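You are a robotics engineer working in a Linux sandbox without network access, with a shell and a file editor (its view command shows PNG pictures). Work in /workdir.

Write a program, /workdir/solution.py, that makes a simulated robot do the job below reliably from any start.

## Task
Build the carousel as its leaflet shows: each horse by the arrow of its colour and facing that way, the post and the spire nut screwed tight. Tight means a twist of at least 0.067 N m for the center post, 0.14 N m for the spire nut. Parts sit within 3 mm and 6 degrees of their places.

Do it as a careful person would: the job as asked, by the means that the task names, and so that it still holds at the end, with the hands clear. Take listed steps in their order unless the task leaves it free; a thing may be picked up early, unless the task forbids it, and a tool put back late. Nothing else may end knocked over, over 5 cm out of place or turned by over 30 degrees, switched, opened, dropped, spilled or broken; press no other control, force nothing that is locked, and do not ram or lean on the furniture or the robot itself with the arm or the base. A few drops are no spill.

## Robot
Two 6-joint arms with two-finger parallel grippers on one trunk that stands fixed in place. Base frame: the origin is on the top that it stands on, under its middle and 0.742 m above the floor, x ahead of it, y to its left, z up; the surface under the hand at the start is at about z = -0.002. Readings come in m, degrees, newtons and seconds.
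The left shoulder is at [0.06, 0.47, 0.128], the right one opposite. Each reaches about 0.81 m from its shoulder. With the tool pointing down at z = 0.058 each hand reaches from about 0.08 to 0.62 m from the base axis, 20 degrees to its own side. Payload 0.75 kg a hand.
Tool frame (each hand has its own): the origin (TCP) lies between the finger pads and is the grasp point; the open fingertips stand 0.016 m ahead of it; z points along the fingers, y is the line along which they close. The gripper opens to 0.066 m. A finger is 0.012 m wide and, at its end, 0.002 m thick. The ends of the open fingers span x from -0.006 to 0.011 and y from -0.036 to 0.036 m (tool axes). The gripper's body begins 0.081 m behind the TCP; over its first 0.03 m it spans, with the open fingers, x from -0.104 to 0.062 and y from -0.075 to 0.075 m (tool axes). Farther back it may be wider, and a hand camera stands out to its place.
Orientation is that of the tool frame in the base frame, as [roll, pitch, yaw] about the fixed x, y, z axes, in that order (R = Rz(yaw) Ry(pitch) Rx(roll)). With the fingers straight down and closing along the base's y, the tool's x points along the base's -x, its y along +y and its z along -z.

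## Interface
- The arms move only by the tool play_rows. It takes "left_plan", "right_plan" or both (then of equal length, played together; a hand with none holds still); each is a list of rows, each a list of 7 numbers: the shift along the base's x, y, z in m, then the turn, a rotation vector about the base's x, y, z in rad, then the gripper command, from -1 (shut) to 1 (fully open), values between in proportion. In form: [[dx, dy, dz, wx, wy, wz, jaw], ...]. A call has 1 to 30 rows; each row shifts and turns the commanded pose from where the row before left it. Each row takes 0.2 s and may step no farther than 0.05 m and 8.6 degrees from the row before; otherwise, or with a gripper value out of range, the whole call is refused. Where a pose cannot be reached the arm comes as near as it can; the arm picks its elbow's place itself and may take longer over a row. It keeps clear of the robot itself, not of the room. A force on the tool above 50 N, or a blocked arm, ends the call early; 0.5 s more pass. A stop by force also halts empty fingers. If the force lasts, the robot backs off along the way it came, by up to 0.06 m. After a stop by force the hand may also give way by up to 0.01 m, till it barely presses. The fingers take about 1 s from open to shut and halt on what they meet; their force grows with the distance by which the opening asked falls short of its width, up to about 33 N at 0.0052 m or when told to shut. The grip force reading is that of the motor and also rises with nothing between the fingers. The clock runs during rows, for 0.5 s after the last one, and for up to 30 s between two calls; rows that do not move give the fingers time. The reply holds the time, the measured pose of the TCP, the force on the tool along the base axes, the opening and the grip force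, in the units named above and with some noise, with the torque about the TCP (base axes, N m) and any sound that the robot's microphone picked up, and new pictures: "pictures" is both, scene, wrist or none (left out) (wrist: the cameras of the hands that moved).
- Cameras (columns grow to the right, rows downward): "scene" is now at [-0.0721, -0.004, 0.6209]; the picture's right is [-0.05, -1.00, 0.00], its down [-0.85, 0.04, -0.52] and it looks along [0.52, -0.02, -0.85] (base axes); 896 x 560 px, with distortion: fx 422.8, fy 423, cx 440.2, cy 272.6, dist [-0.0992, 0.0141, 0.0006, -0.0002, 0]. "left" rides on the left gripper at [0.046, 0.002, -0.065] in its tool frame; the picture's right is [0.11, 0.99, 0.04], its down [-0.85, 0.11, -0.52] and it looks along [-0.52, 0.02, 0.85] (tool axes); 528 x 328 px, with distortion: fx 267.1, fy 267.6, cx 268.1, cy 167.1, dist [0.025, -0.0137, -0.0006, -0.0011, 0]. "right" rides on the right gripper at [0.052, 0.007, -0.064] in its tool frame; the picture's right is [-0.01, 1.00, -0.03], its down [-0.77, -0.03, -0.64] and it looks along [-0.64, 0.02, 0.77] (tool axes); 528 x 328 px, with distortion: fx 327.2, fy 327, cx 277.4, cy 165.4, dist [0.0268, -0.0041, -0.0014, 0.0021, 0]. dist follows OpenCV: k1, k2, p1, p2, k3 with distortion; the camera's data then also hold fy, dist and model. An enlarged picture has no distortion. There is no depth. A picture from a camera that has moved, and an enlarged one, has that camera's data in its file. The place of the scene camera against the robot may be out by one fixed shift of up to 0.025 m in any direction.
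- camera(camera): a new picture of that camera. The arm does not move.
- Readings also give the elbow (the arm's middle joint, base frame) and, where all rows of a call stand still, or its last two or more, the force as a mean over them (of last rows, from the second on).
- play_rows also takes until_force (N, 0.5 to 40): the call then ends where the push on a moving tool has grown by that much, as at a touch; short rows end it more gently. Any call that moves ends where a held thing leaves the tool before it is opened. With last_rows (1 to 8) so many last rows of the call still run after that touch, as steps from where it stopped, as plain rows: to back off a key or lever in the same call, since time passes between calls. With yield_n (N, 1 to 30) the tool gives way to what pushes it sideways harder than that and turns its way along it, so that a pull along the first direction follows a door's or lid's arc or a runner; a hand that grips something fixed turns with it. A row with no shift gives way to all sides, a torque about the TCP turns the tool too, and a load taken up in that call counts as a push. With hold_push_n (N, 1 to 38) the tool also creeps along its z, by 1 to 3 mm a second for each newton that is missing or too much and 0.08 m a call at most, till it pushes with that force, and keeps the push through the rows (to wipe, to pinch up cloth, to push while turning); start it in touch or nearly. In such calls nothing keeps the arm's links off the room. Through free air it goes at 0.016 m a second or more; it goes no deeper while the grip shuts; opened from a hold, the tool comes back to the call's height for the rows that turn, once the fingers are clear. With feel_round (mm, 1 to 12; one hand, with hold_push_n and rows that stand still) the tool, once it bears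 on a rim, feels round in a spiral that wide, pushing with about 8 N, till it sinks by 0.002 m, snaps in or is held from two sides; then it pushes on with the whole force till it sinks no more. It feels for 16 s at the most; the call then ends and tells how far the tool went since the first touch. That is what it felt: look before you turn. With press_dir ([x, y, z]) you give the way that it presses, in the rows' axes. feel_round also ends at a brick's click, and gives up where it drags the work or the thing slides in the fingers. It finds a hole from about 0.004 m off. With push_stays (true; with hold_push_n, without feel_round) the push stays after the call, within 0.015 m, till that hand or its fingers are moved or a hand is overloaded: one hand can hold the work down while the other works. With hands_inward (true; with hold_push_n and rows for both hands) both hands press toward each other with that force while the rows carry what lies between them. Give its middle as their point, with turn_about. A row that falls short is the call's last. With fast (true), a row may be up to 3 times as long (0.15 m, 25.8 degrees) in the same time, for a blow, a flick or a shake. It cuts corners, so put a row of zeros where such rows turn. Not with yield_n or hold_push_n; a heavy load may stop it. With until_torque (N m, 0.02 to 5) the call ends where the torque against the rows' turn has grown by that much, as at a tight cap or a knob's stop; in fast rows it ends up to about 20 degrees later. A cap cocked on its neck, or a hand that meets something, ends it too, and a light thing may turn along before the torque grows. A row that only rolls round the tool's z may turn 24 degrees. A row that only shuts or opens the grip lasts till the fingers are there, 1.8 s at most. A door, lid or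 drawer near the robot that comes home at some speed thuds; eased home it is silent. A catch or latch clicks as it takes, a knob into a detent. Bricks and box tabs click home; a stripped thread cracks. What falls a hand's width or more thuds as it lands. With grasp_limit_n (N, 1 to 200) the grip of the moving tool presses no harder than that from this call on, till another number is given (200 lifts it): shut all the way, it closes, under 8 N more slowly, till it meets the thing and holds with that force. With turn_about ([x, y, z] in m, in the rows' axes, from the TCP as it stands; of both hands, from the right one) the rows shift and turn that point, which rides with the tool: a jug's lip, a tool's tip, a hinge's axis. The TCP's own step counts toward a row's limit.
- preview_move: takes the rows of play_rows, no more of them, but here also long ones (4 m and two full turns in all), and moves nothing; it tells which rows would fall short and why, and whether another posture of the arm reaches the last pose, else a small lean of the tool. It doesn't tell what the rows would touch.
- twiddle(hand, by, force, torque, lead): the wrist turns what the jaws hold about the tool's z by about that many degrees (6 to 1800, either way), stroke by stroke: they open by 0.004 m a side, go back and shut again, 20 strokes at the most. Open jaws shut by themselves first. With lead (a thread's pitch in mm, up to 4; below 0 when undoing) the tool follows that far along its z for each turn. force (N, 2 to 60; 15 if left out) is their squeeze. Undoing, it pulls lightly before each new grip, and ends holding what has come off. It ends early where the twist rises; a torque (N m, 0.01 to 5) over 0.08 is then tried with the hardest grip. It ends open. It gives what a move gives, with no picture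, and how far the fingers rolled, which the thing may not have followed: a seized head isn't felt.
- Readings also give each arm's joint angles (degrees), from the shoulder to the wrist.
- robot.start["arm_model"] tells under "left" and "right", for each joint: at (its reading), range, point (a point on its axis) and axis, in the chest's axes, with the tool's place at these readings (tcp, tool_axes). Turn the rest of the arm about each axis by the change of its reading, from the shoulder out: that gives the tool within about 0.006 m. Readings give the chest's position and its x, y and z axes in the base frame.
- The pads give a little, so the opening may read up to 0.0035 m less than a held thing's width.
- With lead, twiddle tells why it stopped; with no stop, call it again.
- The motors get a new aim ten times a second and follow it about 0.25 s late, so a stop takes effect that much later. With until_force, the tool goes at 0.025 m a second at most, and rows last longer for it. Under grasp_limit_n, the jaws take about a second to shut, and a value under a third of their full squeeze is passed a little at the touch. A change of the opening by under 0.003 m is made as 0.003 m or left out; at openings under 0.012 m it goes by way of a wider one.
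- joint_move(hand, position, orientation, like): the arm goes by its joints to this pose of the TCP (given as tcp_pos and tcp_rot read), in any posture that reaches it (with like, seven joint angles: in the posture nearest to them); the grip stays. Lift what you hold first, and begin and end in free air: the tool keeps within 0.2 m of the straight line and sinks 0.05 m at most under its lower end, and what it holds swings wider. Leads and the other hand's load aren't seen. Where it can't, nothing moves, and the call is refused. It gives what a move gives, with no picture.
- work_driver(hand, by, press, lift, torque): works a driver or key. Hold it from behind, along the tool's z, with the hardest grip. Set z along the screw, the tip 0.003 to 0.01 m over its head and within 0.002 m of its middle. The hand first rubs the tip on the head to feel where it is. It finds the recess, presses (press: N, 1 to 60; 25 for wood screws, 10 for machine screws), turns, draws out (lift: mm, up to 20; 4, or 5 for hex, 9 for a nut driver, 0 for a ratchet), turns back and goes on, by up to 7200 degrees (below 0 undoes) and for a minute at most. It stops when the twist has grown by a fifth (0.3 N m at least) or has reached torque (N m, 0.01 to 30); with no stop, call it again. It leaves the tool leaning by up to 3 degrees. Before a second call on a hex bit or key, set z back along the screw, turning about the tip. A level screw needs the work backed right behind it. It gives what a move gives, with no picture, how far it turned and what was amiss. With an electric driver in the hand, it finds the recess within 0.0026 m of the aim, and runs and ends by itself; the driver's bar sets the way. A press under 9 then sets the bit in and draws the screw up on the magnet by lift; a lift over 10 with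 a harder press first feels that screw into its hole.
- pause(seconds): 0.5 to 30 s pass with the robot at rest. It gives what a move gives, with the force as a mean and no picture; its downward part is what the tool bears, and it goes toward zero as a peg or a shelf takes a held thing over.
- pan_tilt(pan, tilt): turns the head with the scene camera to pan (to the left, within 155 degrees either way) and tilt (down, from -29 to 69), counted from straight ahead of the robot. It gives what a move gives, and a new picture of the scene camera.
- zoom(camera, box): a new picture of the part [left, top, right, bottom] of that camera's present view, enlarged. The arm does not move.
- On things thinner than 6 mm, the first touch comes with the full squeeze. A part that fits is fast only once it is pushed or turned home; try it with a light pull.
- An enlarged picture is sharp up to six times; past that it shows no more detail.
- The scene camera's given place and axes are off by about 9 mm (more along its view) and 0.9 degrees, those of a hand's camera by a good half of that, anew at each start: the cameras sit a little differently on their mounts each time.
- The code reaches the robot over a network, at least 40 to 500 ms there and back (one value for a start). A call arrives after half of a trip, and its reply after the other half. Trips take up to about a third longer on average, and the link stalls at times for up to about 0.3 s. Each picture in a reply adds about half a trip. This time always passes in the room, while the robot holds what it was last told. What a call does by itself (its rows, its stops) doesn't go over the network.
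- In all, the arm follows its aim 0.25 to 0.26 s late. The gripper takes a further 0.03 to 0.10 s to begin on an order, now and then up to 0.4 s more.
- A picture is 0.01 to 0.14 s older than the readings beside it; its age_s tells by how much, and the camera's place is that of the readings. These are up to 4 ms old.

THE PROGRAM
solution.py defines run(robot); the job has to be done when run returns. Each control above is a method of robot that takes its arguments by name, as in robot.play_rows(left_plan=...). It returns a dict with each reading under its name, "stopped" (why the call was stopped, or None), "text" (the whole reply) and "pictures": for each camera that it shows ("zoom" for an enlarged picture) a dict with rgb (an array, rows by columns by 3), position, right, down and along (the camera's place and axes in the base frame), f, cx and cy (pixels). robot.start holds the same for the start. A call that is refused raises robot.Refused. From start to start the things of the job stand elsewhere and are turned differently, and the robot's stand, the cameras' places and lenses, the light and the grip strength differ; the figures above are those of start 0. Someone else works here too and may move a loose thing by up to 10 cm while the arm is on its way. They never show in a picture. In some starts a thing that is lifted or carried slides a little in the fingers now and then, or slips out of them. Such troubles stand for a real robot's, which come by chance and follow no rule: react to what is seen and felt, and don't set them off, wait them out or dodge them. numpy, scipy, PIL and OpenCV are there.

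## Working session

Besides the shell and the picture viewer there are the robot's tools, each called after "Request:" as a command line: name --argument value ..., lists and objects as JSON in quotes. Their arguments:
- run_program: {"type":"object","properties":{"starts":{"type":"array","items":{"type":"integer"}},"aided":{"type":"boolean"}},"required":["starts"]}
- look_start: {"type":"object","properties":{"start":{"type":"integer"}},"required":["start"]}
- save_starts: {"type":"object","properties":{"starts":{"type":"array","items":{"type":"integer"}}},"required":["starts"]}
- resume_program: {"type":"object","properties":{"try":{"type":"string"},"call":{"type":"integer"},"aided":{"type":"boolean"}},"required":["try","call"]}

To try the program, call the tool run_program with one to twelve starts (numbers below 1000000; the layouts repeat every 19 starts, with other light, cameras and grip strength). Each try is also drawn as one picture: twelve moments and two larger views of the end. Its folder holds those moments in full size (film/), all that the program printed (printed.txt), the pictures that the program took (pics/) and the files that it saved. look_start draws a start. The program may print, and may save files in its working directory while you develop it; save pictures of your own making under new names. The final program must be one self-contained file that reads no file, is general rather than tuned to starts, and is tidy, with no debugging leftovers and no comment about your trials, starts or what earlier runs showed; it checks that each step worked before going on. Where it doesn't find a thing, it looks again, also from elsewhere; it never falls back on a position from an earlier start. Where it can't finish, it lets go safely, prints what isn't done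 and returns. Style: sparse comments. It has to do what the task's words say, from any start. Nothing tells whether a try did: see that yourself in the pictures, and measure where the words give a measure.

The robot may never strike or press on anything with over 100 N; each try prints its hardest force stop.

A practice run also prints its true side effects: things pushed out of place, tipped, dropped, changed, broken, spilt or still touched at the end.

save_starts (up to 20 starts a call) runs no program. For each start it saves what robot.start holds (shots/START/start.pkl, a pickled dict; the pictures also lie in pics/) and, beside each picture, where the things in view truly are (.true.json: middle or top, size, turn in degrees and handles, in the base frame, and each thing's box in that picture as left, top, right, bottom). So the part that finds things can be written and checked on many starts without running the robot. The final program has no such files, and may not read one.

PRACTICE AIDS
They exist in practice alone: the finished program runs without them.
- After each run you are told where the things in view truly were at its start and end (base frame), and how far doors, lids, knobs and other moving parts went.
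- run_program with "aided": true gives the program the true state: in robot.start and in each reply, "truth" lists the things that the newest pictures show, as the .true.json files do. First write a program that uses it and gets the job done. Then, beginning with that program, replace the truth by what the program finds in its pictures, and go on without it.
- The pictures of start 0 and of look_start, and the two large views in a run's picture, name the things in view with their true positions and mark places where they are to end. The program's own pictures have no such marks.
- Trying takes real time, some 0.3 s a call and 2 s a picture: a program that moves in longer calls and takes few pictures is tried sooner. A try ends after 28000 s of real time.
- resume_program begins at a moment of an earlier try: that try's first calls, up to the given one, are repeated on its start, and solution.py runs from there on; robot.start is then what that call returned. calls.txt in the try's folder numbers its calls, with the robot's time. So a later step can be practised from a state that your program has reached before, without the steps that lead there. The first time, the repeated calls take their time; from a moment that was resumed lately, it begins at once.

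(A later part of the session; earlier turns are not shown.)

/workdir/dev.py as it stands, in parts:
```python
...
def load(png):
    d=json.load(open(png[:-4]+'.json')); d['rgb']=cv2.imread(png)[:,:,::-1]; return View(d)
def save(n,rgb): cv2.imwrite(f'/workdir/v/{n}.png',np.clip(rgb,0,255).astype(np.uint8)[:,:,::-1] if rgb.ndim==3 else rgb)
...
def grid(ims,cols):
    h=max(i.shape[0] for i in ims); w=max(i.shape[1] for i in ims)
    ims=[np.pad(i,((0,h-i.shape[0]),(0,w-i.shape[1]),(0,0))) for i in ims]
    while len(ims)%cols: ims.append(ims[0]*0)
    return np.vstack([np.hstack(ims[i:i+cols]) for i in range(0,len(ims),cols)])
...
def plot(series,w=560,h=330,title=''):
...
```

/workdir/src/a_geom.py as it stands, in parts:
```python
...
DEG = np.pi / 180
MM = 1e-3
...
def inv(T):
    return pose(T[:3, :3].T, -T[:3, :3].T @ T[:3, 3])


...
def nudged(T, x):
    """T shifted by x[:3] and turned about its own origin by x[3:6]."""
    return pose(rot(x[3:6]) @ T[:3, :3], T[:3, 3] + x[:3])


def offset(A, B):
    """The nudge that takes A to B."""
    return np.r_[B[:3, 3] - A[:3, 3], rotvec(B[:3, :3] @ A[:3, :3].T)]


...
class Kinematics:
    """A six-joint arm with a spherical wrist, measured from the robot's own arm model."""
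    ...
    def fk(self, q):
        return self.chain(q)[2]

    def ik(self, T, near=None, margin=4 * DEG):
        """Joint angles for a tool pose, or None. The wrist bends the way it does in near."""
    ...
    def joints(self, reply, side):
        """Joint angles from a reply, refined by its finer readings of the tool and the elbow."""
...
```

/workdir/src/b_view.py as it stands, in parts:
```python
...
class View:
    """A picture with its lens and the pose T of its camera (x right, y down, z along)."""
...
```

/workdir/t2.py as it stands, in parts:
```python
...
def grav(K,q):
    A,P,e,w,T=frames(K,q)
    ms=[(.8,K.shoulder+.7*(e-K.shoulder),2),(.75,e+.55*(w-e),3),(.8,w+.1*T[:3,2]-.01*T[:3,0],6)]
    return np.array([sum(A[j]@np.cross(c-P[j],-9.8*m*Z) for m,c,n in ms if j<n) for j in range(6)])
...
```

```bash
cd /workdir; cat > t.py <<'E'
exec(open('t2.py').read().split('for run in')[0])
for run in (0,16):
    st,B,out=pickle.load(open(f'cal{run}.pkl','rb'))
    for side in ('left','right'):
        K=Kinematics(st,side); m=inv(K.fk(K.joints(st,side)))@View(st["pictures"][side]).told
        D=[(o[1][1],K.ik(o[3]@inv(m),None,-3*DEG)) for o in out if o[0]==side]
        qc,q=np.array(D).transpose(1,0,2); g=np.array([grav(K,a) for a in q])[1:]; lag=(qc-q)[1:]/DEG; s=np.sign(np.diff(qc,axis=0)); big=np.abs(np.diff(qc,axis=0))>3*DEG
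        txt=[]
        for j in range(6):
            A=np.c_[np.ones(len(g)),s[:,j],g[:,j]][big[:,j]]; y=lag[big[:,j],j]
            c=np.linalg.lstsq(A,y,rcond=1e-3)[0]; txt.append(f'{c} g{g[:,j].mean():.1f} r{np.std(A@c-y):.2f}')
        print(run,side,*txt,sep='\n   ')
E
python3 t.py
```

```text
0
   left
   [0.1  0.14 0.  ] g0.0 r0.39
   [ 5.34  1.4  -1.11] g6.8 r1.12
   [27.51  0.43 -7.01] g3.6 r1.58
   [-0.15 -0.05 -2.96] g0.0 r1.04
   [-2.59 -0.14  4.21] g0.1 r1.36
   [  0.13   0.13 -24.63] g0.0 r1.31
0
   right
   [-0.24  0.06  0.  ] g0.0 r0.36
   [ 1.35  1.1  -0.33] g6.6 r0.71
   [-5.15  0.02  1.59] g3.7 r1.19
   [ 0.44 -0.15 -2.7 ] g-0.1 r0.83
   [-0.33  0.09 -3.83] g0.2 r1.15
   [-0.09 -0.09 -5.49] g0.0 r0.97
16
   left
   [0.15 0.11 0.  ] g0.0 r0.45
   [ 3.05  1.23 -0.65] g6.5 r1.12
   [ 4.96 -0.03 -0.82] g3.6 r1.88
   [-0.61  0.11 -1.35] g0.2 r1.25
   [-2.18  0.12  0.59] g0.1 r1.71
   [  0.44   0.44 -15.69] g-0.0 r1.25
16
   right
   [-0.13  0.03  0.  ] g0.0 r0.27
   [-0.63  0.64 -0.07] g5.9 r0.53
   [ 5.57  0.16 -1.21] g3.6 r0.84
   [ 0.28 -0.23 -0.93] g-0.1 r0.76
   [-1.17 -0.23 -0.99] g0.1 r1.00
   [ 0.01  0.01 -9.93] g0.0 r0.78
```

```bash
cd /workdir; cat > t.py <<'E'
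exec(open('t2.py').read().split('for run in')[0])
ims=[]
for run in (0,16):
    st,B,out=pickle.load(open(f'cal{run}.pkl','rb'))
    for side in ('left','right'):
        K=Kinematics(st,side); m=inv(K.fk(K.joints(st,side)))@View(st["pictures"][side]).told
        D=[(o[1][1],K.ik(o[3]@inv(m),None,-3*DEG)) for o in out if o[0]==side]
        qc,q=np.array(D).transpose(1,0,2); s=np.sign(np.diff(qc,axis=0))*np.array([.2,1.1,.5,.3,.25,.25])*DEG
        e=np.array([offset(K.fk(a),K.fk(b+c)) for a,b,c in zip(qc[1:],q[1:],s)]); i=np.arange(len(e))
        ims+=[plot([(i,e[:,k]*1e3) for k in range(3)],450,250,title='mm'),plot([(i,e[:,k]/DEG) for k in range(3,6)],450,250,title='deg')]
save('a',grid(ims,4))
E
python3 t.py
```

```text
(no output)
```

View /workdir/v/a.png

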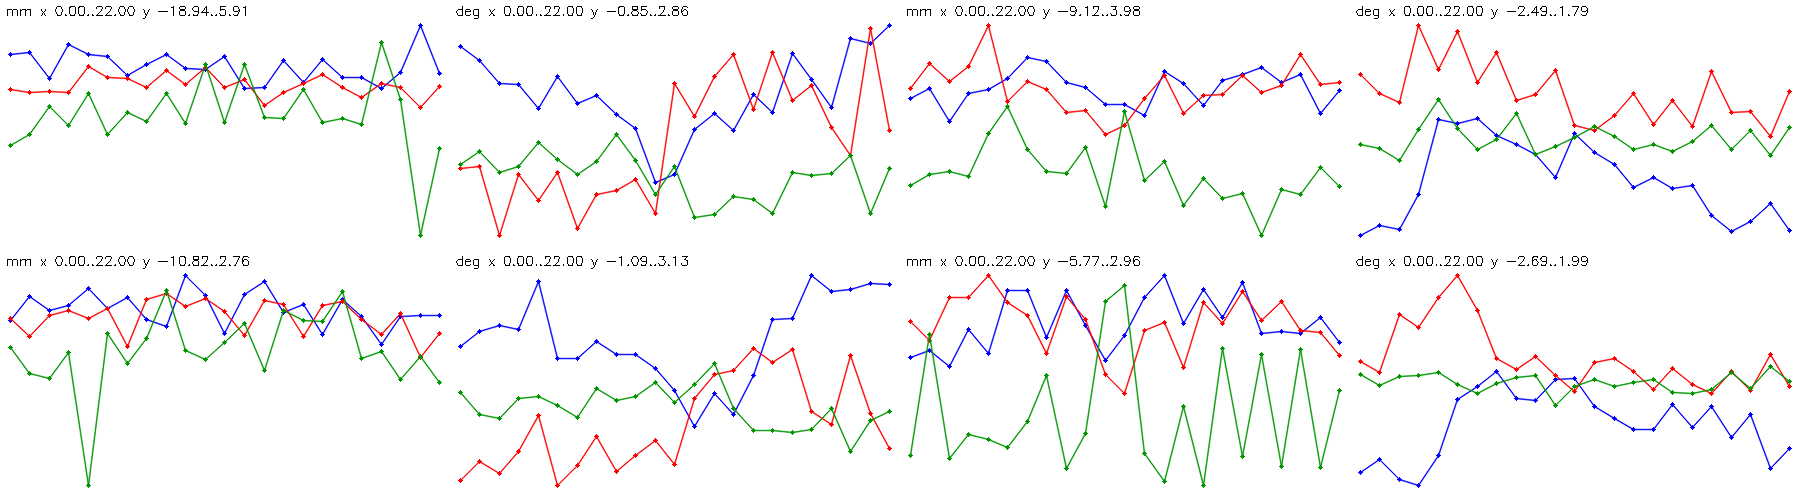

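```bash
cd /workdir; cat > t.py <<'E'
exec(open('t2.py').read().split('for run in')[0])
P={(0,'left'):([0.34,-0.04,1.03,0.5,0.76,1.15],[0,-0.02,-0.22,-0.25,0.04,-0.83]),(0,'right'):([-0.69,-0.17,1.05,3.27,-0.7,5.79],[0,-0.02,-0.28,-0.2,-0.05,-0.11]),
(16,'left'):([1.79,-0.77,0.44,-3.46,4.12,-3.4],[0,0.05,-0.1,-0.24,-0.37,-0.16]),(16,'right'):([1.14,0.04,2.41,-1.46,0.22,-1.12],[0,-0.05,-0.62,-0.38,0.19,-0.09])}
for run in (0,16):
    st,B,out=pickle.load(open(f'cal{run}.pkl','rb'))
    for side in ('left','right'):
        K=Kinematics(st,side); q0=K.joints(st,side); m=inv(K.fk(q0))@View(st["pictures"][side]).told
        D=[(o[1][1],K.ik(o[3]@inv(m),None,-3*DEG)) for o in out if o[0]==side]
        qc,q=np.array(D).transpose(1,0,2); s=np.sign(np.diff(qc,axis=0))*np.array([.2,1.1,.5,.3,.25,.25])*DEG
        for k in (0,1):
            o,g=P[run,side]; tr=lambda q:K.fk(q+k*DEG*(o+g*grav(K,q)))
            e=np.array([offset(nudged(tr(q0),offset(K.fk(q0),K.fk(a))),tr(b+c)) for a,b,c in zip(qc[1:],q[1:],s)])/np.r_[[MM]*3,[DEG]*3]
            print(run,side,k,e.mean(0),e.std(0),np.diff(e,axis=0).std(0))
E
python3 t.py; grep -i -c stop runs/005_start0/printed.txt; head -30 runs/005_start0/calls.txt | tr '\n' ';'
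```

```text
0 left 0 [ 1.03 -1.28 -4.82  1.62  0.8   0.19] [1.8  1.22 4.28 0.7  1.03 0.41] [2.63 1.69 6.03 0.54 1.02 0.47]
0 left 1 [ 1.87 -1.69 -5.22  2.67  0.66  0.49] [1.2  1.08 4.42 1.19 1.73 0.63] [1.49 1.51 6.1  0.78 1.6  0.86]
0 right 0 [ 0.04  0.02 -5.3  -1.37  0.41 -0.53] [1.04 1.44 1.81 0.79 0.6  0.29] [1.26 1.68 2.36 0.5  0.75 0.41]
0 right 1 [ 1.69 -1.89 -2.6  -0.5   2.85  0.24] [1.77 1.45 3.99 1.5  2.12 1.12] [2.56 2.23 3.42 1.63 1.05 1.31]
16 left 0 [ 0.54 -0.   -2.18  1.83  0.13  0.46] [1.08 1.08 2.47 0.86 0.89 0.39] [1.6  1.53 3.47 0.6  0.74 0.41]
16 left 1 [ 5.21 -0.27 -2.03  5.3   3.31  0.61] [2.61 1.97 5.76 4.04 4.15 1.68] [3.83 2.5  5.02 2.46 2.   2.55]
16 right 0 [ 0.96  0.9  -2.81 -1.34  0.13 -0.41] [1.1  1.18 2.42 0.74 0.7  0.19] [1.39 1.44 3.85 0.55 0.58 0.28]
16 right 1 [-0.65  0.11 -3.46 -1.34 -0.81 -0.44] [0.73 1.29 2.68 1.15 1.27 0.33] [1.09 1.67 3.89 0.95 0.87 0.45]
0
1 1.0 s play_rows;2 4.2 s play_rows;3 5.1 s play_rows;4 7.9 s play_rows;5 8.0 s camera;6 8.1 s zoom;7 13.6 s play_rows;8 13.6 s camera;9 15.2 s play_rows;10 15.3 s camera;11 16.7 s play_rows;12 16.8 s camera;13 19.4 s play_rows;14 19.4 s camera;15 22.1 s play_rows;16 22.1 s camera;17 23.5 s play_rows;18 23.6 s camera;19 25.0 s play_rows;20 25.1 s camera;21 27.3 s play_rows;22 27.3 s camera;23 29.6 s play_rows;24 29.6 s camera;25 32.0 s play_rows;26 32.1 s camera;27 34.7 s play_rows;28 34.8 s camera;29 37.0 s play_rows;30 37.1 s camera;
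```

```bash
cd /workdir && ls -la . src && cat src/a_geom.py src/b_view.py
```

```text
.:
total 8016
drwxr-xr-x  8 agent agent    4096 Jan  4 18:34 .
drwxr-xr-x 22 root  root     4096 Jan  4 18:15 ..
-rw-r--r--  1 agent agent 2707681 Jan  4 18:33 cal0.pkl
-rw-r--r--  1 agent agent 2708421 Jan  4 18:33 cal16.pkl
-rw-r--r--  1 agent agent 2707681 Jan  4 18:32 cal5.pkl
-rw-r--r--  1 agent agent    2810 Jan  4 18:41 dev.py
-rw-r--r--  1 agent agent     971 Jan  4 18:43 e.py
-rw-r--r--  1 agent agent     564 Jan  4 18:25 mont.py
drwxr-xr-x  2 agent agent    4096 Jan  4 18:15 pics
drwxr-xr-x 10 agent agent    4096 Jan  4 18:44 runs
drwxr-xr-x 41 agent agent    4096 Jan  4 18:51 shots
-rw-r--r--  1 agent agent    9982 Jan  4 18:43 solution.py
drwxr-xr-x  2 agent agent    4096 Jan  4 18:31 src
drwxr-xr-x  3 agent agent    4096 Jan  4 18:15 start0
-rw-r--r--  1 agent agent    1078 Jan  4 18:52 t.py
-rw-r--r--  1 agent agent     605 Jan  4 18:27 t1.py
-rw-r--r--  1 agent agent    2086 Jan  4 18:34 t2.py
drwxr-xr-x  2 agent agent    4096 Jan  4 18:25 v

src:
total 44
drwxr-xr-x 2 agent agent 4096 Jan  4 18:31 .
drwxr-xr-x 8 agent agent 4096 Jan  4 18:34 ..
-rw-r--r-- 1 agent agent 5155 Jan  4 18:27 a_geom.py
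-rw-r--r-- 1 agent agent 2365 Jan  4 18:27 b_view.py
-rw-r--r-- 1 agent agent 4723 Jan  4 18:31 c_shape.py
-rw-r--r-- 1 agent agent  455 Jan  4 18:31 d_kit.py
-rw-r--r-- 1 agent agent 7724 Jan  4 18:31 e_fit.py
-rw-r--r-- 1 agent agent 1491 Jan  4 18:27 x_simple.py
import itertools

import cv2
import numpy as np
from scipy import ndimage
from scipy.optimize import least_squares, linear_sum_assignment
from scipy.spatial.transform import Rotation

DEG = np.pi / 180
MM = 1e-3
X, Y, Z = np.eye(3)


# ---------------------------------------------------------------- geometry

def unit(v):
    v = np.asarray(v, float)
    return v / np.maximum(np.linalg.norm(v, axis=-1, keepdims=True), 1e-12)


def norm(v):
    return np.linalg.norm(v, axis=-1)


def wrap(a):
    return (a + np.pi) % (2 * np.pi) - np.pi


def rot(v):
    return cv2.Rodrigues(np.asarray(v, float))[0]


def rotvec(R):
    return Rotation.from_matrix(R).as_rotvec()


def rz(a):
    c, s = np.cos(a), np.sin(a)
    return np.array([[c, -s, 0], [s, c, 0], [0, 0, 1.]])


def ry(a):
    c, s = np.cos(a), np.sin(a)
    return np.array([[c, 0, s], [0, 1., 0], [-s, 0, c]])


def heading(a):
    return np.array([np.cos(a), np.sin(a), 0.])


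def pose(R=None, p=(0, 0, 0)):
    T = np.eye(4)
    if R is not None:
        T[:3, :3] = R
    T[:3, 3] = p
    return T


def inv(T):
    return pose(T[:3, :3].T, -T[:3, :3].T @ T[:3, 3])


def apply(T, P):
    return np.asarray(P, float) @ T[:3, :3].T + T[:3, 3]


def shifted(T, d):
    return pose(T[:3, :3], T[:3, 3] + d)


def nudged(T, x):
    """T shifted by x[:3] and turned about its own origin by x[3:6]."""
    return pose(rot(x[3:6]) @ T[:3, :3], T[:3, 3] + x[:3])


def offset(A, B):
    """The nudge that takes A to B."""
    return np.r_[B[:3, 3] - A[:3, 3], rotvec(B[:3, :3] @ A[:3, :3].T)]


def turned(T, v, about):
    R = rot(v)
    return pose(R, about - R @ about) @ T


def swing(a, b):
    """The shortest turn, as a rotation vector, from direction a to direction b."""
    c = np.cross(a, b)
    return unit(c) * np.arctan2(norm(c), np.dot(a, b))


def yaw_of(T):
    return np.arctan2(T[1, 0], T[0, 0])


def tilt_of(T):
    return np.arccos(np.clip(T[2, 2], -1, 1))


# ---------------------------------------------------------------- kinematics

class Kinematics:
    """A six-joint arm with a spherical wrist, measured from the robot's own arm model."""
    JOINTS = [0, 1, 3, 4, 5, 6]

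    def __init__(self, start, side):
        model = start["arm_model"][side]
        points = np.array(model["point"]) + [0, 0, round(start["chest position"][2], 3)]
        mirror = np.sign(model["axis"][0][2])
        self.signs = np.array([mirror, 1, 1, mirror, 1, mirror])
        self.limits = np.array(model["range"])[self.JOINTS] * DEG
        self.shoulder = points[1]
        upper = points[3] - points[1]
        self.upper = norm(upper)
        self.bend = np.arccos(upper[2] / self.upper) * np.sign(upper @ (points[5] - points[1])
                                                               - upper[2] * (points[5] - points[1])[2])
        self.bend -= model["at"][1] * DEG
        self.fore = norm(points[5] - points[3])
        self.hand = norm(np.subtract(model["tcp"], model["point"][5]))

    def chain(self, q):
        """Elbow, wrist and tool pose."""
        R = rz(q[0])
        elbow = self.shoulder + R @ ry(q[1] + self.bend)[:, 2] * self.upper
        R = R @ ry(q[1] + q[2])
        wrist = elbow + R[:, 2] * self.fore
        R = R @ rz(q[3]) @ ry(q[4]) @ rz(q[5])
        return elbow, wrist, pose(R, wrist + R[:, 2] * self.hand)

    def fk(self, q):
        return self.chain(q)[2]

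    def ik(self, T, near=None, margin=4 * DEG):
        """Joint angles for a tool pose, or None. The wrist bends the way it does in near."""
        w = T[:3, 3] - T[:3, 2] * self.hand - self.shoulder
        d = norm(w)
        c = (d * d - self.upper ** 2 - self.fore ** 2) / (2 * self.upper * self.fore)
        if not -1 < c < np.cos(8 * DEG + 2 * margin):
            return None
        fold = np.arccos(c)
        lean = np.arccos(w[2] / d) - np.arctan2(self.fore * np.sin(fold), self.upper + self.fore * c)
        q0, q1, q2 = np.arctan2(w[1], w[0]), lean - self.bend, fold + self.bend
        M = (rz(q0) @ ry(q1 + q2)).T @ T[:3, :3]
        f = -1 if near is not None and near[4] < 0 else 1
        q = np.array([q0, q1, q2, np.arctan2(f * M[1, 2], f * M[0, 2]), f * np.arccos(np.clip(M[2, 2], -1, 1)),
                      np.arctan2(f * M[2, 1], -f * M[2, 0])])
        if np.any(q < self.limits[:, 0] + margin) or np.any(q > self.limits[:, 1] - margin):
            return None
        return q

    def joints(self, reply, side):
        """Joint angles from a reply, refined by its finer readings of the tool and the elbow."""
        q0 = np.array(reply[side + "_joint angles"])[self.JOINTS] * DEG * self.signs
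        R = Rotation.from_euler("xyz", reply[side + "_tcp_rot"], degrees=True).as_matrix()
        T = pose(R, reply[side + "_tcp_pos"])

        def misfit(q):
            elbow, _, tool = self.chain(q)
            d = offset(T, tool)
            return np.r_[(q - q0) / (.03 * DEG), d[:3] / 5e-5, d[3:] / (.03 * DEG),
                         (elbow - reply[side + "_elbow"]) / 5e-5]

        r = misfit(q0)
        J = np.array([(misfit(q0 + 1e-5 * e) - r) / 1e-5 for e in np.eye(6)]).T
        return q0 - np.linalg.lstsq(J, r, rcond=None)[0]


# ---------------------------------------------------------------- pictures

class View:
    """A picture with its lens and the pose T of its camera (x right, y down, z along)."""

    def __init__(self, picture):
        self.rgb = np.ascontiguousarray(picture["rgb"])
        self.size = np.array(self.rgb.shape[1::-1])
        self.f = np.array([picture["f"], picture.get("fy", picture["f"])])
        self.c = np.array([picture["cx"], picture["cy"]]) - .5
        self.dist = np.array(picture.get("dist", np.zeros(5)), float)
        u, _, vt = np.linalg.svd(np.column_stack([picture[k] for k in ("right", "down", "along")]))
        self.told = pose(u @ vt, picture["position"])
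        self.T = self.told

    @property
    def eye(self):
        return self.T[:3, 3]

    def project(self, P, T=None):
        P = apply(inv(self.T if T is None else T), P)
        xy = P[..., :2] / np.maximum(P[..., 2:], 1e-3)
        if self.dist.any():
            k1, k2, p1, p2, k3 = self.dist
            x, y = xy[..., 0], xy[..., 1]
            r = np.minimum(x * x + y * y, 2.5)
            g = 1 + r * (k1 + r * (k2 + r * k3))
            xy = np.stack([x * g + 2 * p1 * x * y + p2 * (r + 2 * x * x),
                           y * g + 2 * p2 * x * y + p1 * (r + 2 * y * y)], -1)
        return xy * self.f + self.c

    def rays(self, px):
        px = np.asarray(px, float)
        xy = ((px - self.c) / self.f).reshape(-1, 1, 2)
        if self.dist.any():
            xy = cv2.undistortPointsIter(xy, np.eye(3), self.dist, None, None, (3, 30, 1e-7))
        return unit(np.c_[xy[:, 0], np.ones(len(xy))] @ self.T[:3, :3].T).reshape(px.shape[:-1] + (3,))

    def on_level(self, px, z):
        d = self.rays(px)
        return self.eye + d * ((z - self.eye[2]) / np.minimum(d[..., 2], -1e-3))[..., None]

    def inside(self, px, margin=0):
        return np.all((px >= margin) & (px <= self.size - 1 - margin), -1)

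    def sample(self, px, image=None):
        image = self.rgb if image is None else image
        px = np.asarray(px, np.float32)
        flat = px.reshape(-1, 2)
        grid = np.resize(flat, (-(-len(flat) // 256), 256, 2))
        out = cv2.remap(image, grid, None, cv2.INTER_LINEAR, borderMode=cv2.BORDER_REPLICATE)
        return out.reshape(-1, *image.shape[2:])[:len(flat)].reshape(px.shape[:-1] + image.shape[2:]).astype(np.float32)
```

```bash
cd /workdir && cat src/c_shape.py src/d_kit.py src/e_fit.py
```

```text
# ---------------------------------------------------------------- shapes and their edges

class Lathe:
    """A solid of revolution. The profile (radius, height) runs from below, round the outside, to the top."""

    def __init__(self, profile, step=2., rings=None, lines=()):
        self.profile = np.array(profile, float)
        self.step = step
        self.rings = range(1, len(profile) - 1) if rings is None else rings
        self.lines = lines
        self.T = np.eye(4)
        d = np.diff(self.profile, axis=0)
        self.normals = unit(np.c_[d[:, 1], -d[:, 0]])

    def edges(self, eye):
        circles = [(*self.profile[i], self.normals[max(i - 1, 0):i + 1]) for i in self.rings]
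        for r, z, normals in circles + [(r, z, [(1, 0)]) for r, z in self.lines]:
            a = np.linspace(0, 2 * np.pi, int(np.clip(2 * np.pi * r / self.step, 20, 90)), endpoint=False)
            out = np.c_[np.cos(a), np.sin(a), 0 * a]
            P = r * out + z * Z
            facing = np.max([np.sum((n[0] * out + n[1] * Z) * unit(eye - P), 1) for n in normals], 0) > .03
            yield P[facing], np.cross(Z, out)[facing]
        for a, b, n in zip(self.profile, self.profile[1:], self.normals):
            c = (n[0] * a[0] - n[1] * (eye[2] - a[1])) / (n[0] * norm(eye[:2]) + 1e-9)
            if n[0] > .05 and abs(c) < .95 and norm(b - a) > 1.5:
                count = int(np.clip(norm(b - a) / self.step, 3, 30))
                rs, zs = (a + np.outer((np.arange(count) + .5) / count, b - a)).T
                for sign in (-1, 1):
                    out = heading(np.arctan2(eye[1], eye[0]) + sign * np.arccos(c))
                    P = np.outer(rs, out) + np.outer(zs, Z)
                    yield P, np.tile(unit(P[-1] - P[0]), (count, 1))

    def depth(self, P):
        """Roughly how deep the points lie inside; below zero outside."""
        best = np.full(P.shape[:-1], -1e3)
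        r, z = np.hypot(P[..., 0], P[..., 1]), P[..., 2]
        for a, b, n in zip(self.profile, self.profile[1:], self.normals):
            if n[0] > .05:
                side = (a[0] - r) * n[0] + (a[1] - z) * n[1]
                best = np.maximum(best, np.minimum(side, np.minimum(z - a[1], b[1] - z) + .1))
        return best


class Block:
    def __init__(self, low, high, step=2., drawn=True):
        self.mid, self.half = np.add(low, high) / 2, np.subtract(high, low) / 2
        self.step, self.drawn = step, drawn
        self.T = np.eye(4)

    def edges(self, eye):
        for i, a, b in itertools.product(range(3 * self.drawn), (-1, 1), (-1, 1)):
            u, v, w = np.roll(np.eye(3), -i, 0)
            mid = self.mid + (a * v + b * w) * self.half
            count = int(2 * self.half[i] / self.step)
            if count > 1 and max(a * v @ unit(eye - mid), b * w @ unit(eye - mid)) > .05:
                t = (2 * np.arange(count) + 1) / count - 1
                yield mid + np.outer(t * self.half[i], u), np.tile(u, (count, 1))

    def depth(self, P):
        return np.min(self.half - np.abs(P - self.mid), -1)


class Outline:
    """A flat figure on a top face."""

    def __init__(self, corners, step=2.):
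        self.corners = np.c_[corners, np.zeros(len(corners))]
        self.step = step
        self.T = np.eye(4)

    def edges(self, eye):
        for a, b in zip(self.corners, np.roll(self.corners, -1, 0)):
            count = max(1, int(norm(b - a) / self.step))
            if eye[2] > 0:
                yield a + np.outer((np.arange(count) + 1) / (count + 1), b - a), np.tile(unit(b - a), (count, 1))

    depth = None


def placed(piece, T):
    twin = object.__new__(type(piece))
    twin.__dict__.update(piece.__dict__, T=T @ piece.T)
    return twin


class Shape:
    """Pieces in the kit's nominal millimetres. Shape.mm is such a millimetre in metres."""
    mm = MM

    def __init__(self, *pieces):
        self.pieces = pieces

    def depth(self, T, P):
        local = apply(inv(T), P) / self.mm
        return self.mm * np.max([p.depth(apply(inv(p.T), local)) for p in self.pieces if p.depth], 0)

    def hides(self, T, P, eye):
        steps = np.r_[.7, 1.5, 2.5, np.arange(4, 30, 2.), np.arange(30, 200, 4.)] * MM
        return self.depth(T, P[:, None] + steps[:, None] * unit(eye - P)[:, None]).max(1) > .15 * MM

    def edges(self, T, eye):
        """Visible edge points and their tangents, in the shape's own frame."""
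        local = apply(inv(T), eye) / self.mm
        found = [(apply(p.T, P), D @ p.T[:3, :3].T) for p in self.pieces for P, D in p.edges(apply(inv(p.T), local))]
        P, D = (np.concatenate(a) for a in zip(*found))
        seen = ~self.hides(np.eye(4), P * self.mm, local * self.mm)
        return P[seen] * self.mm, D[seen]


# ---------------------------------------------------------------- the kit

COLOURS = ["black", "pink", "green", "white", "blue", "yellow"]
SLOT_RADIUS = 52
ARROW = [(60, -16), (66, -16), (66, 4), (70, 4), (63, 18), (56, 4), (60, 4)]
SLOT = [(49.7, -5.3), (54.3, -5.3), (54.3, 5.3), (49.7, 5.3)]
MARKS = [placed(Outline(c, 2.5), pose(rz(i * 60 * DEG))) for i in range(6) for c in (ARROW, SLOT)]
BASE = Shape(Lathe([(75, -10), (75, 0), (0, 0)]), *MARKS)


# ---------------------------------------------------------------- fitting shapes to pictures

class Sight:
    """The edges of one shape as one view should show them."""

    def __init__(self, shape, T, view, hidden=None):
        self.view = view
        P, D = shape.edges(T, view.eye)
        keep = view.inside(view.project(apply(T, P)), 3) & (apply(inv(view.T) @ T, P)[:, 2] > .02)
        if hidden and keep.any():
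            keep[keep] = ~hidden(apply(T, P[keep]), view)
        self.P, self.D = P[keep], D[keep]
        self.px_per_m = view.f[0] / max(norm(apply(T, P.mean(0)) - view.eye), .02) if len(P) else 1.

    def lay(self, T):
        px = self.view.project(apply(T, self.P))
        along = unit(self.view.project(apply(T, self.P + 1e-4 * self.D)) - px)
        return px, along[:, ::-1] * [1, -1]

    def probe(self, T, reach):
        """Collect the picture's edges that cross each point's normal within reach pixels."""
        self.px, self.n = self.lay(T)
        t = np.arange(-np.ceil(reach) - 1, np.ceil(reach) + 1.1, .5)
        e = edge_strength(self.view.sample(self.px[:, None] + t[:, None] * self.n[:, None], gradients(self.view)),
                          self.n[:, None])
        a, b, c = e[:, :-2], e[:, 1:-1], e[:, 2:]
        peak = (b > a) & (b >= c) & (b > .4 * ndimage.maximum_filter1d(b, 13, axis=1))
        best = np.argsort(-b * peak, 1)[:, :4]
        place = t[1:-1] + .25 * (a - c) / np.minimum(a - 2 * b + c, -1e-9) * peak
        self.at = np.take_along_axis(place, best, 1)
        self.clear = np.take_along_axis(clearness(b) * peak, best, 1)

    def pull(self, T, sigma):
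        """Each point's distance to its likely edge, the weight of that, and its change with a nudge of T."""
        W = apply(T, self.P)
        px = self.view.project(W)
        r = self.at - np.sum((px - self.px) * self.n, 1)[:, None]
        w = self.clear * np.exp(-.5 * (r / sigma) ** 2)
        total = w.sum(1) + 1e-9
        g = np.stack([np.sum((self.view.project(W + 1e-5 * e) - px) * self.n, 1) / 1e-5 for e in np.eye(3)], 1)
        return (w * r).sum(1) / total, np.minimum(total, 1), np.c_[g, np.cross(W - T[:3, 3], g)]


def gradients(view, shrink=1):
    """The colour structure tensor of a view, in units of its grain."""
    cache = view.__dict__.setdefault("tensors", {})
    if shrink not in cache:
        image = np.sqrt(view.rgb.astype(np.float32) + 8)
        if shrink > 1:
            image = cv2.resize(image, None, fx=1 / shrink, fy=1 / shrink, interpolation=cv2.INTER_AREA)
        image = cv2.GaussianBlur(image, (0, 0), .7)
        image = 2 * image - image.mean(2, keepdims=True)
        gx, gy = cv2.Scharr(image, -1, 1, 0) / 32, cv2.Scharr(image, -1, 0, 1) / 32
        tensor = np.dstack([(gx * gx).sum(2), (gx * gy).sum(2), (gy * gy).sum(2)])
        cache[shrink] = tensor / np.float32(np.median(tensor[..., 0] + tensor[..., 2]) + .03 ** 2)
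    return cache[shrink]


def edge_strength(tensor, n):
    x, y = n[..., 0], n[..., 1]
    across = tensor[..., 0] * x * x + 2 * tensor[..., 1] * x * y + tensor[..., 2] * y * y
    return np.sqrt(np.maximum(across - 2.5 * (tensor[..., 0] + tensor[..., 2] - across), 0))


def clearness(strength):
    return strength ** 3 / (strength ** 3 + 2.5 ** 3)


def edge_maps(view, shrink):
    """For twelve directions, how clearly an edge of that direction runs near each pixel."""
    cache = view.__dict__.setdefault("maps", {})
    if shrink not in cache:
        maps = []
        for i in range(12):
            e = edge_strength(gradients(view, shrink), heading(i * np.pi / 12).astype(np.float32))
            e = cv2.GaussianBlur(clearness(e / 1.5), (0, 0), 1)
            maps.append(e - .7 * cv2.GaussianBlur(e, (0, 0), 5))
        cache[shrink] = np.array(maps)
    return cache[shrink]


def slide(sight, T, reach, shrink):
    """Scores of the shape's outline shifted over the picture by up to reach shrunk pixels."""
    maps = edge_maps(sight.view, shrink)
    px, n = sight.lay(T)
    bins = np.round(np.arctan2(n[:, 1], n[:, 0]) * 12 / np.pi).astype(int) % 12
    score = np.zeros((2 * reach + 1,) * 2, np.float32)
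    for (x, y), k in zip(np.round((px + .5) / shrink - .5).astype(int) - reach, bins):
        part = maps[k, max(y, 0):max(y + 2 * reach + 1, 0), max(x, 0):max(x + 2 * reach + 1, 0)]
        score[max(-y, 0):, max(-x, 0):][:part.shape[0], :part.shape[1]] += part
    return score / max(len(px), 1)


def stiffness(shift, turn, axes=np.eye(3)):
    """Inverse covariance of a nudge from its standard deviations along the given axes."""
    A = np.kron(np.eye(2), axes)
    return A @ np.diag(np.r_[np.ones(3) * shift, np.ones(3) * turn] ** -2.) @ A.T


class Fit:
    """The pose of a shape that suits its edges in the views, and a prior belief, best."""

    def __init__(self, shape, T, views, prior, reach=2 * MM, hidden=None, start=None):
        self.T = T if start is None else start
        self.info = prior
        for coarse in (True, False):
            self.sights = [Sight(shape, self.T, v, hidden) for v in views]
            sights = [s for s in self.sights if len(s.P) > 5]
            for stage in ((1, .5) if coarse else (.2, 0)):
                wide = [max(stage * reach * s.px_per_m / 2, 1.2) for s in sights]
                for s, w in zip(sights, wide):
                    s.probe(self.T, 2.5 * w)
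                for k in (1, 1, .8, .7, .6, .6):
                    H, g = prior.copy(), prior @ offset(self.T, T)
                    for s, w in zip(sights, wide):
                        r, s.weight, J = s.pull(self.T, k * w)
                        W = s.weight / (1 + (.15 * MM * s.px_per_m) ** 2 + (k * w) ** 2)
                        H += J.T @ (J * W[:, None])
                        g += J.T @ (W * r)
                    self.T, self.info = nudged(self.T, np.linalg.solve(H, g)), H
        self.shares = [s.weight.mean() if s in sights else 0. for s in self.sights]
        self.support = sum(s.weight.sum() for s in sights)
        self.share = self.support / max(sum(len(s.P) for s in sights), 1)
        d = offset(T, self.T)
        self.strain = d @ prior @ d

    def doubt(self, point=(0, 0, 0)):
        """Standard deviations of a point of the shape along the world's axes."""
        J = np.c_[np.eye(3), np.cross(np.eye(3), self.T[:3, :3] @ point).T]
        return np.sqrt(np.diag(J @ np.linalg.solve(self.info, J.T)))


def seek(shape, T, view, prior, reach, grain, variants=None, hidden=None, tries=3):
    """Search one view for the shape within reach of T, with edges blurred to grain, and fit the best finds."""
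    finds = []
    for V in variants or [T]:
        sight = Sight(shape, V, view, hidden)
        if len(sight.P) > 10:
            shrink = int(np.clip(round(grain * view.f[0] / norm(T[:3, 3] - view.eye)), 1, 8))
            cells = int(reach * sight.px_per_m / shrink) + 1
            score = slide(sight, V, cells, shrink)
            middle = apply(V, sight.P.mean(0))
            peaks = np.argwhere(score == ndimage.maximum_filter(score, 7))
            for y, x in sorted(peaks, key=lambda p: -score[tuple(p)])[:tries]:
                ray = view.rays(view.project(middle) + (np.array([x, y]) - cells) * shrink)
                across = (np.eye(3) - np.outer(ray, ray)) / (.1 * MM) ** 2
                step = np.linalg.solve(across + prior[:3, :3], across @ (view.eye - middle))
                finds.append((score[y, x], shifted(V, step)))
    finds.sort(key=lambda f: -f[0])
    starts = [V for score, V in finds[:tries] if score >= .7 * finds[0][0]] or [T]
    fits = [Fit(shape, T, [view], prior, 3 * grain, hidden, V) for V in starts]
    return max(fits, key=lambda f: f.share * f.support - .1 * f.strain)
```

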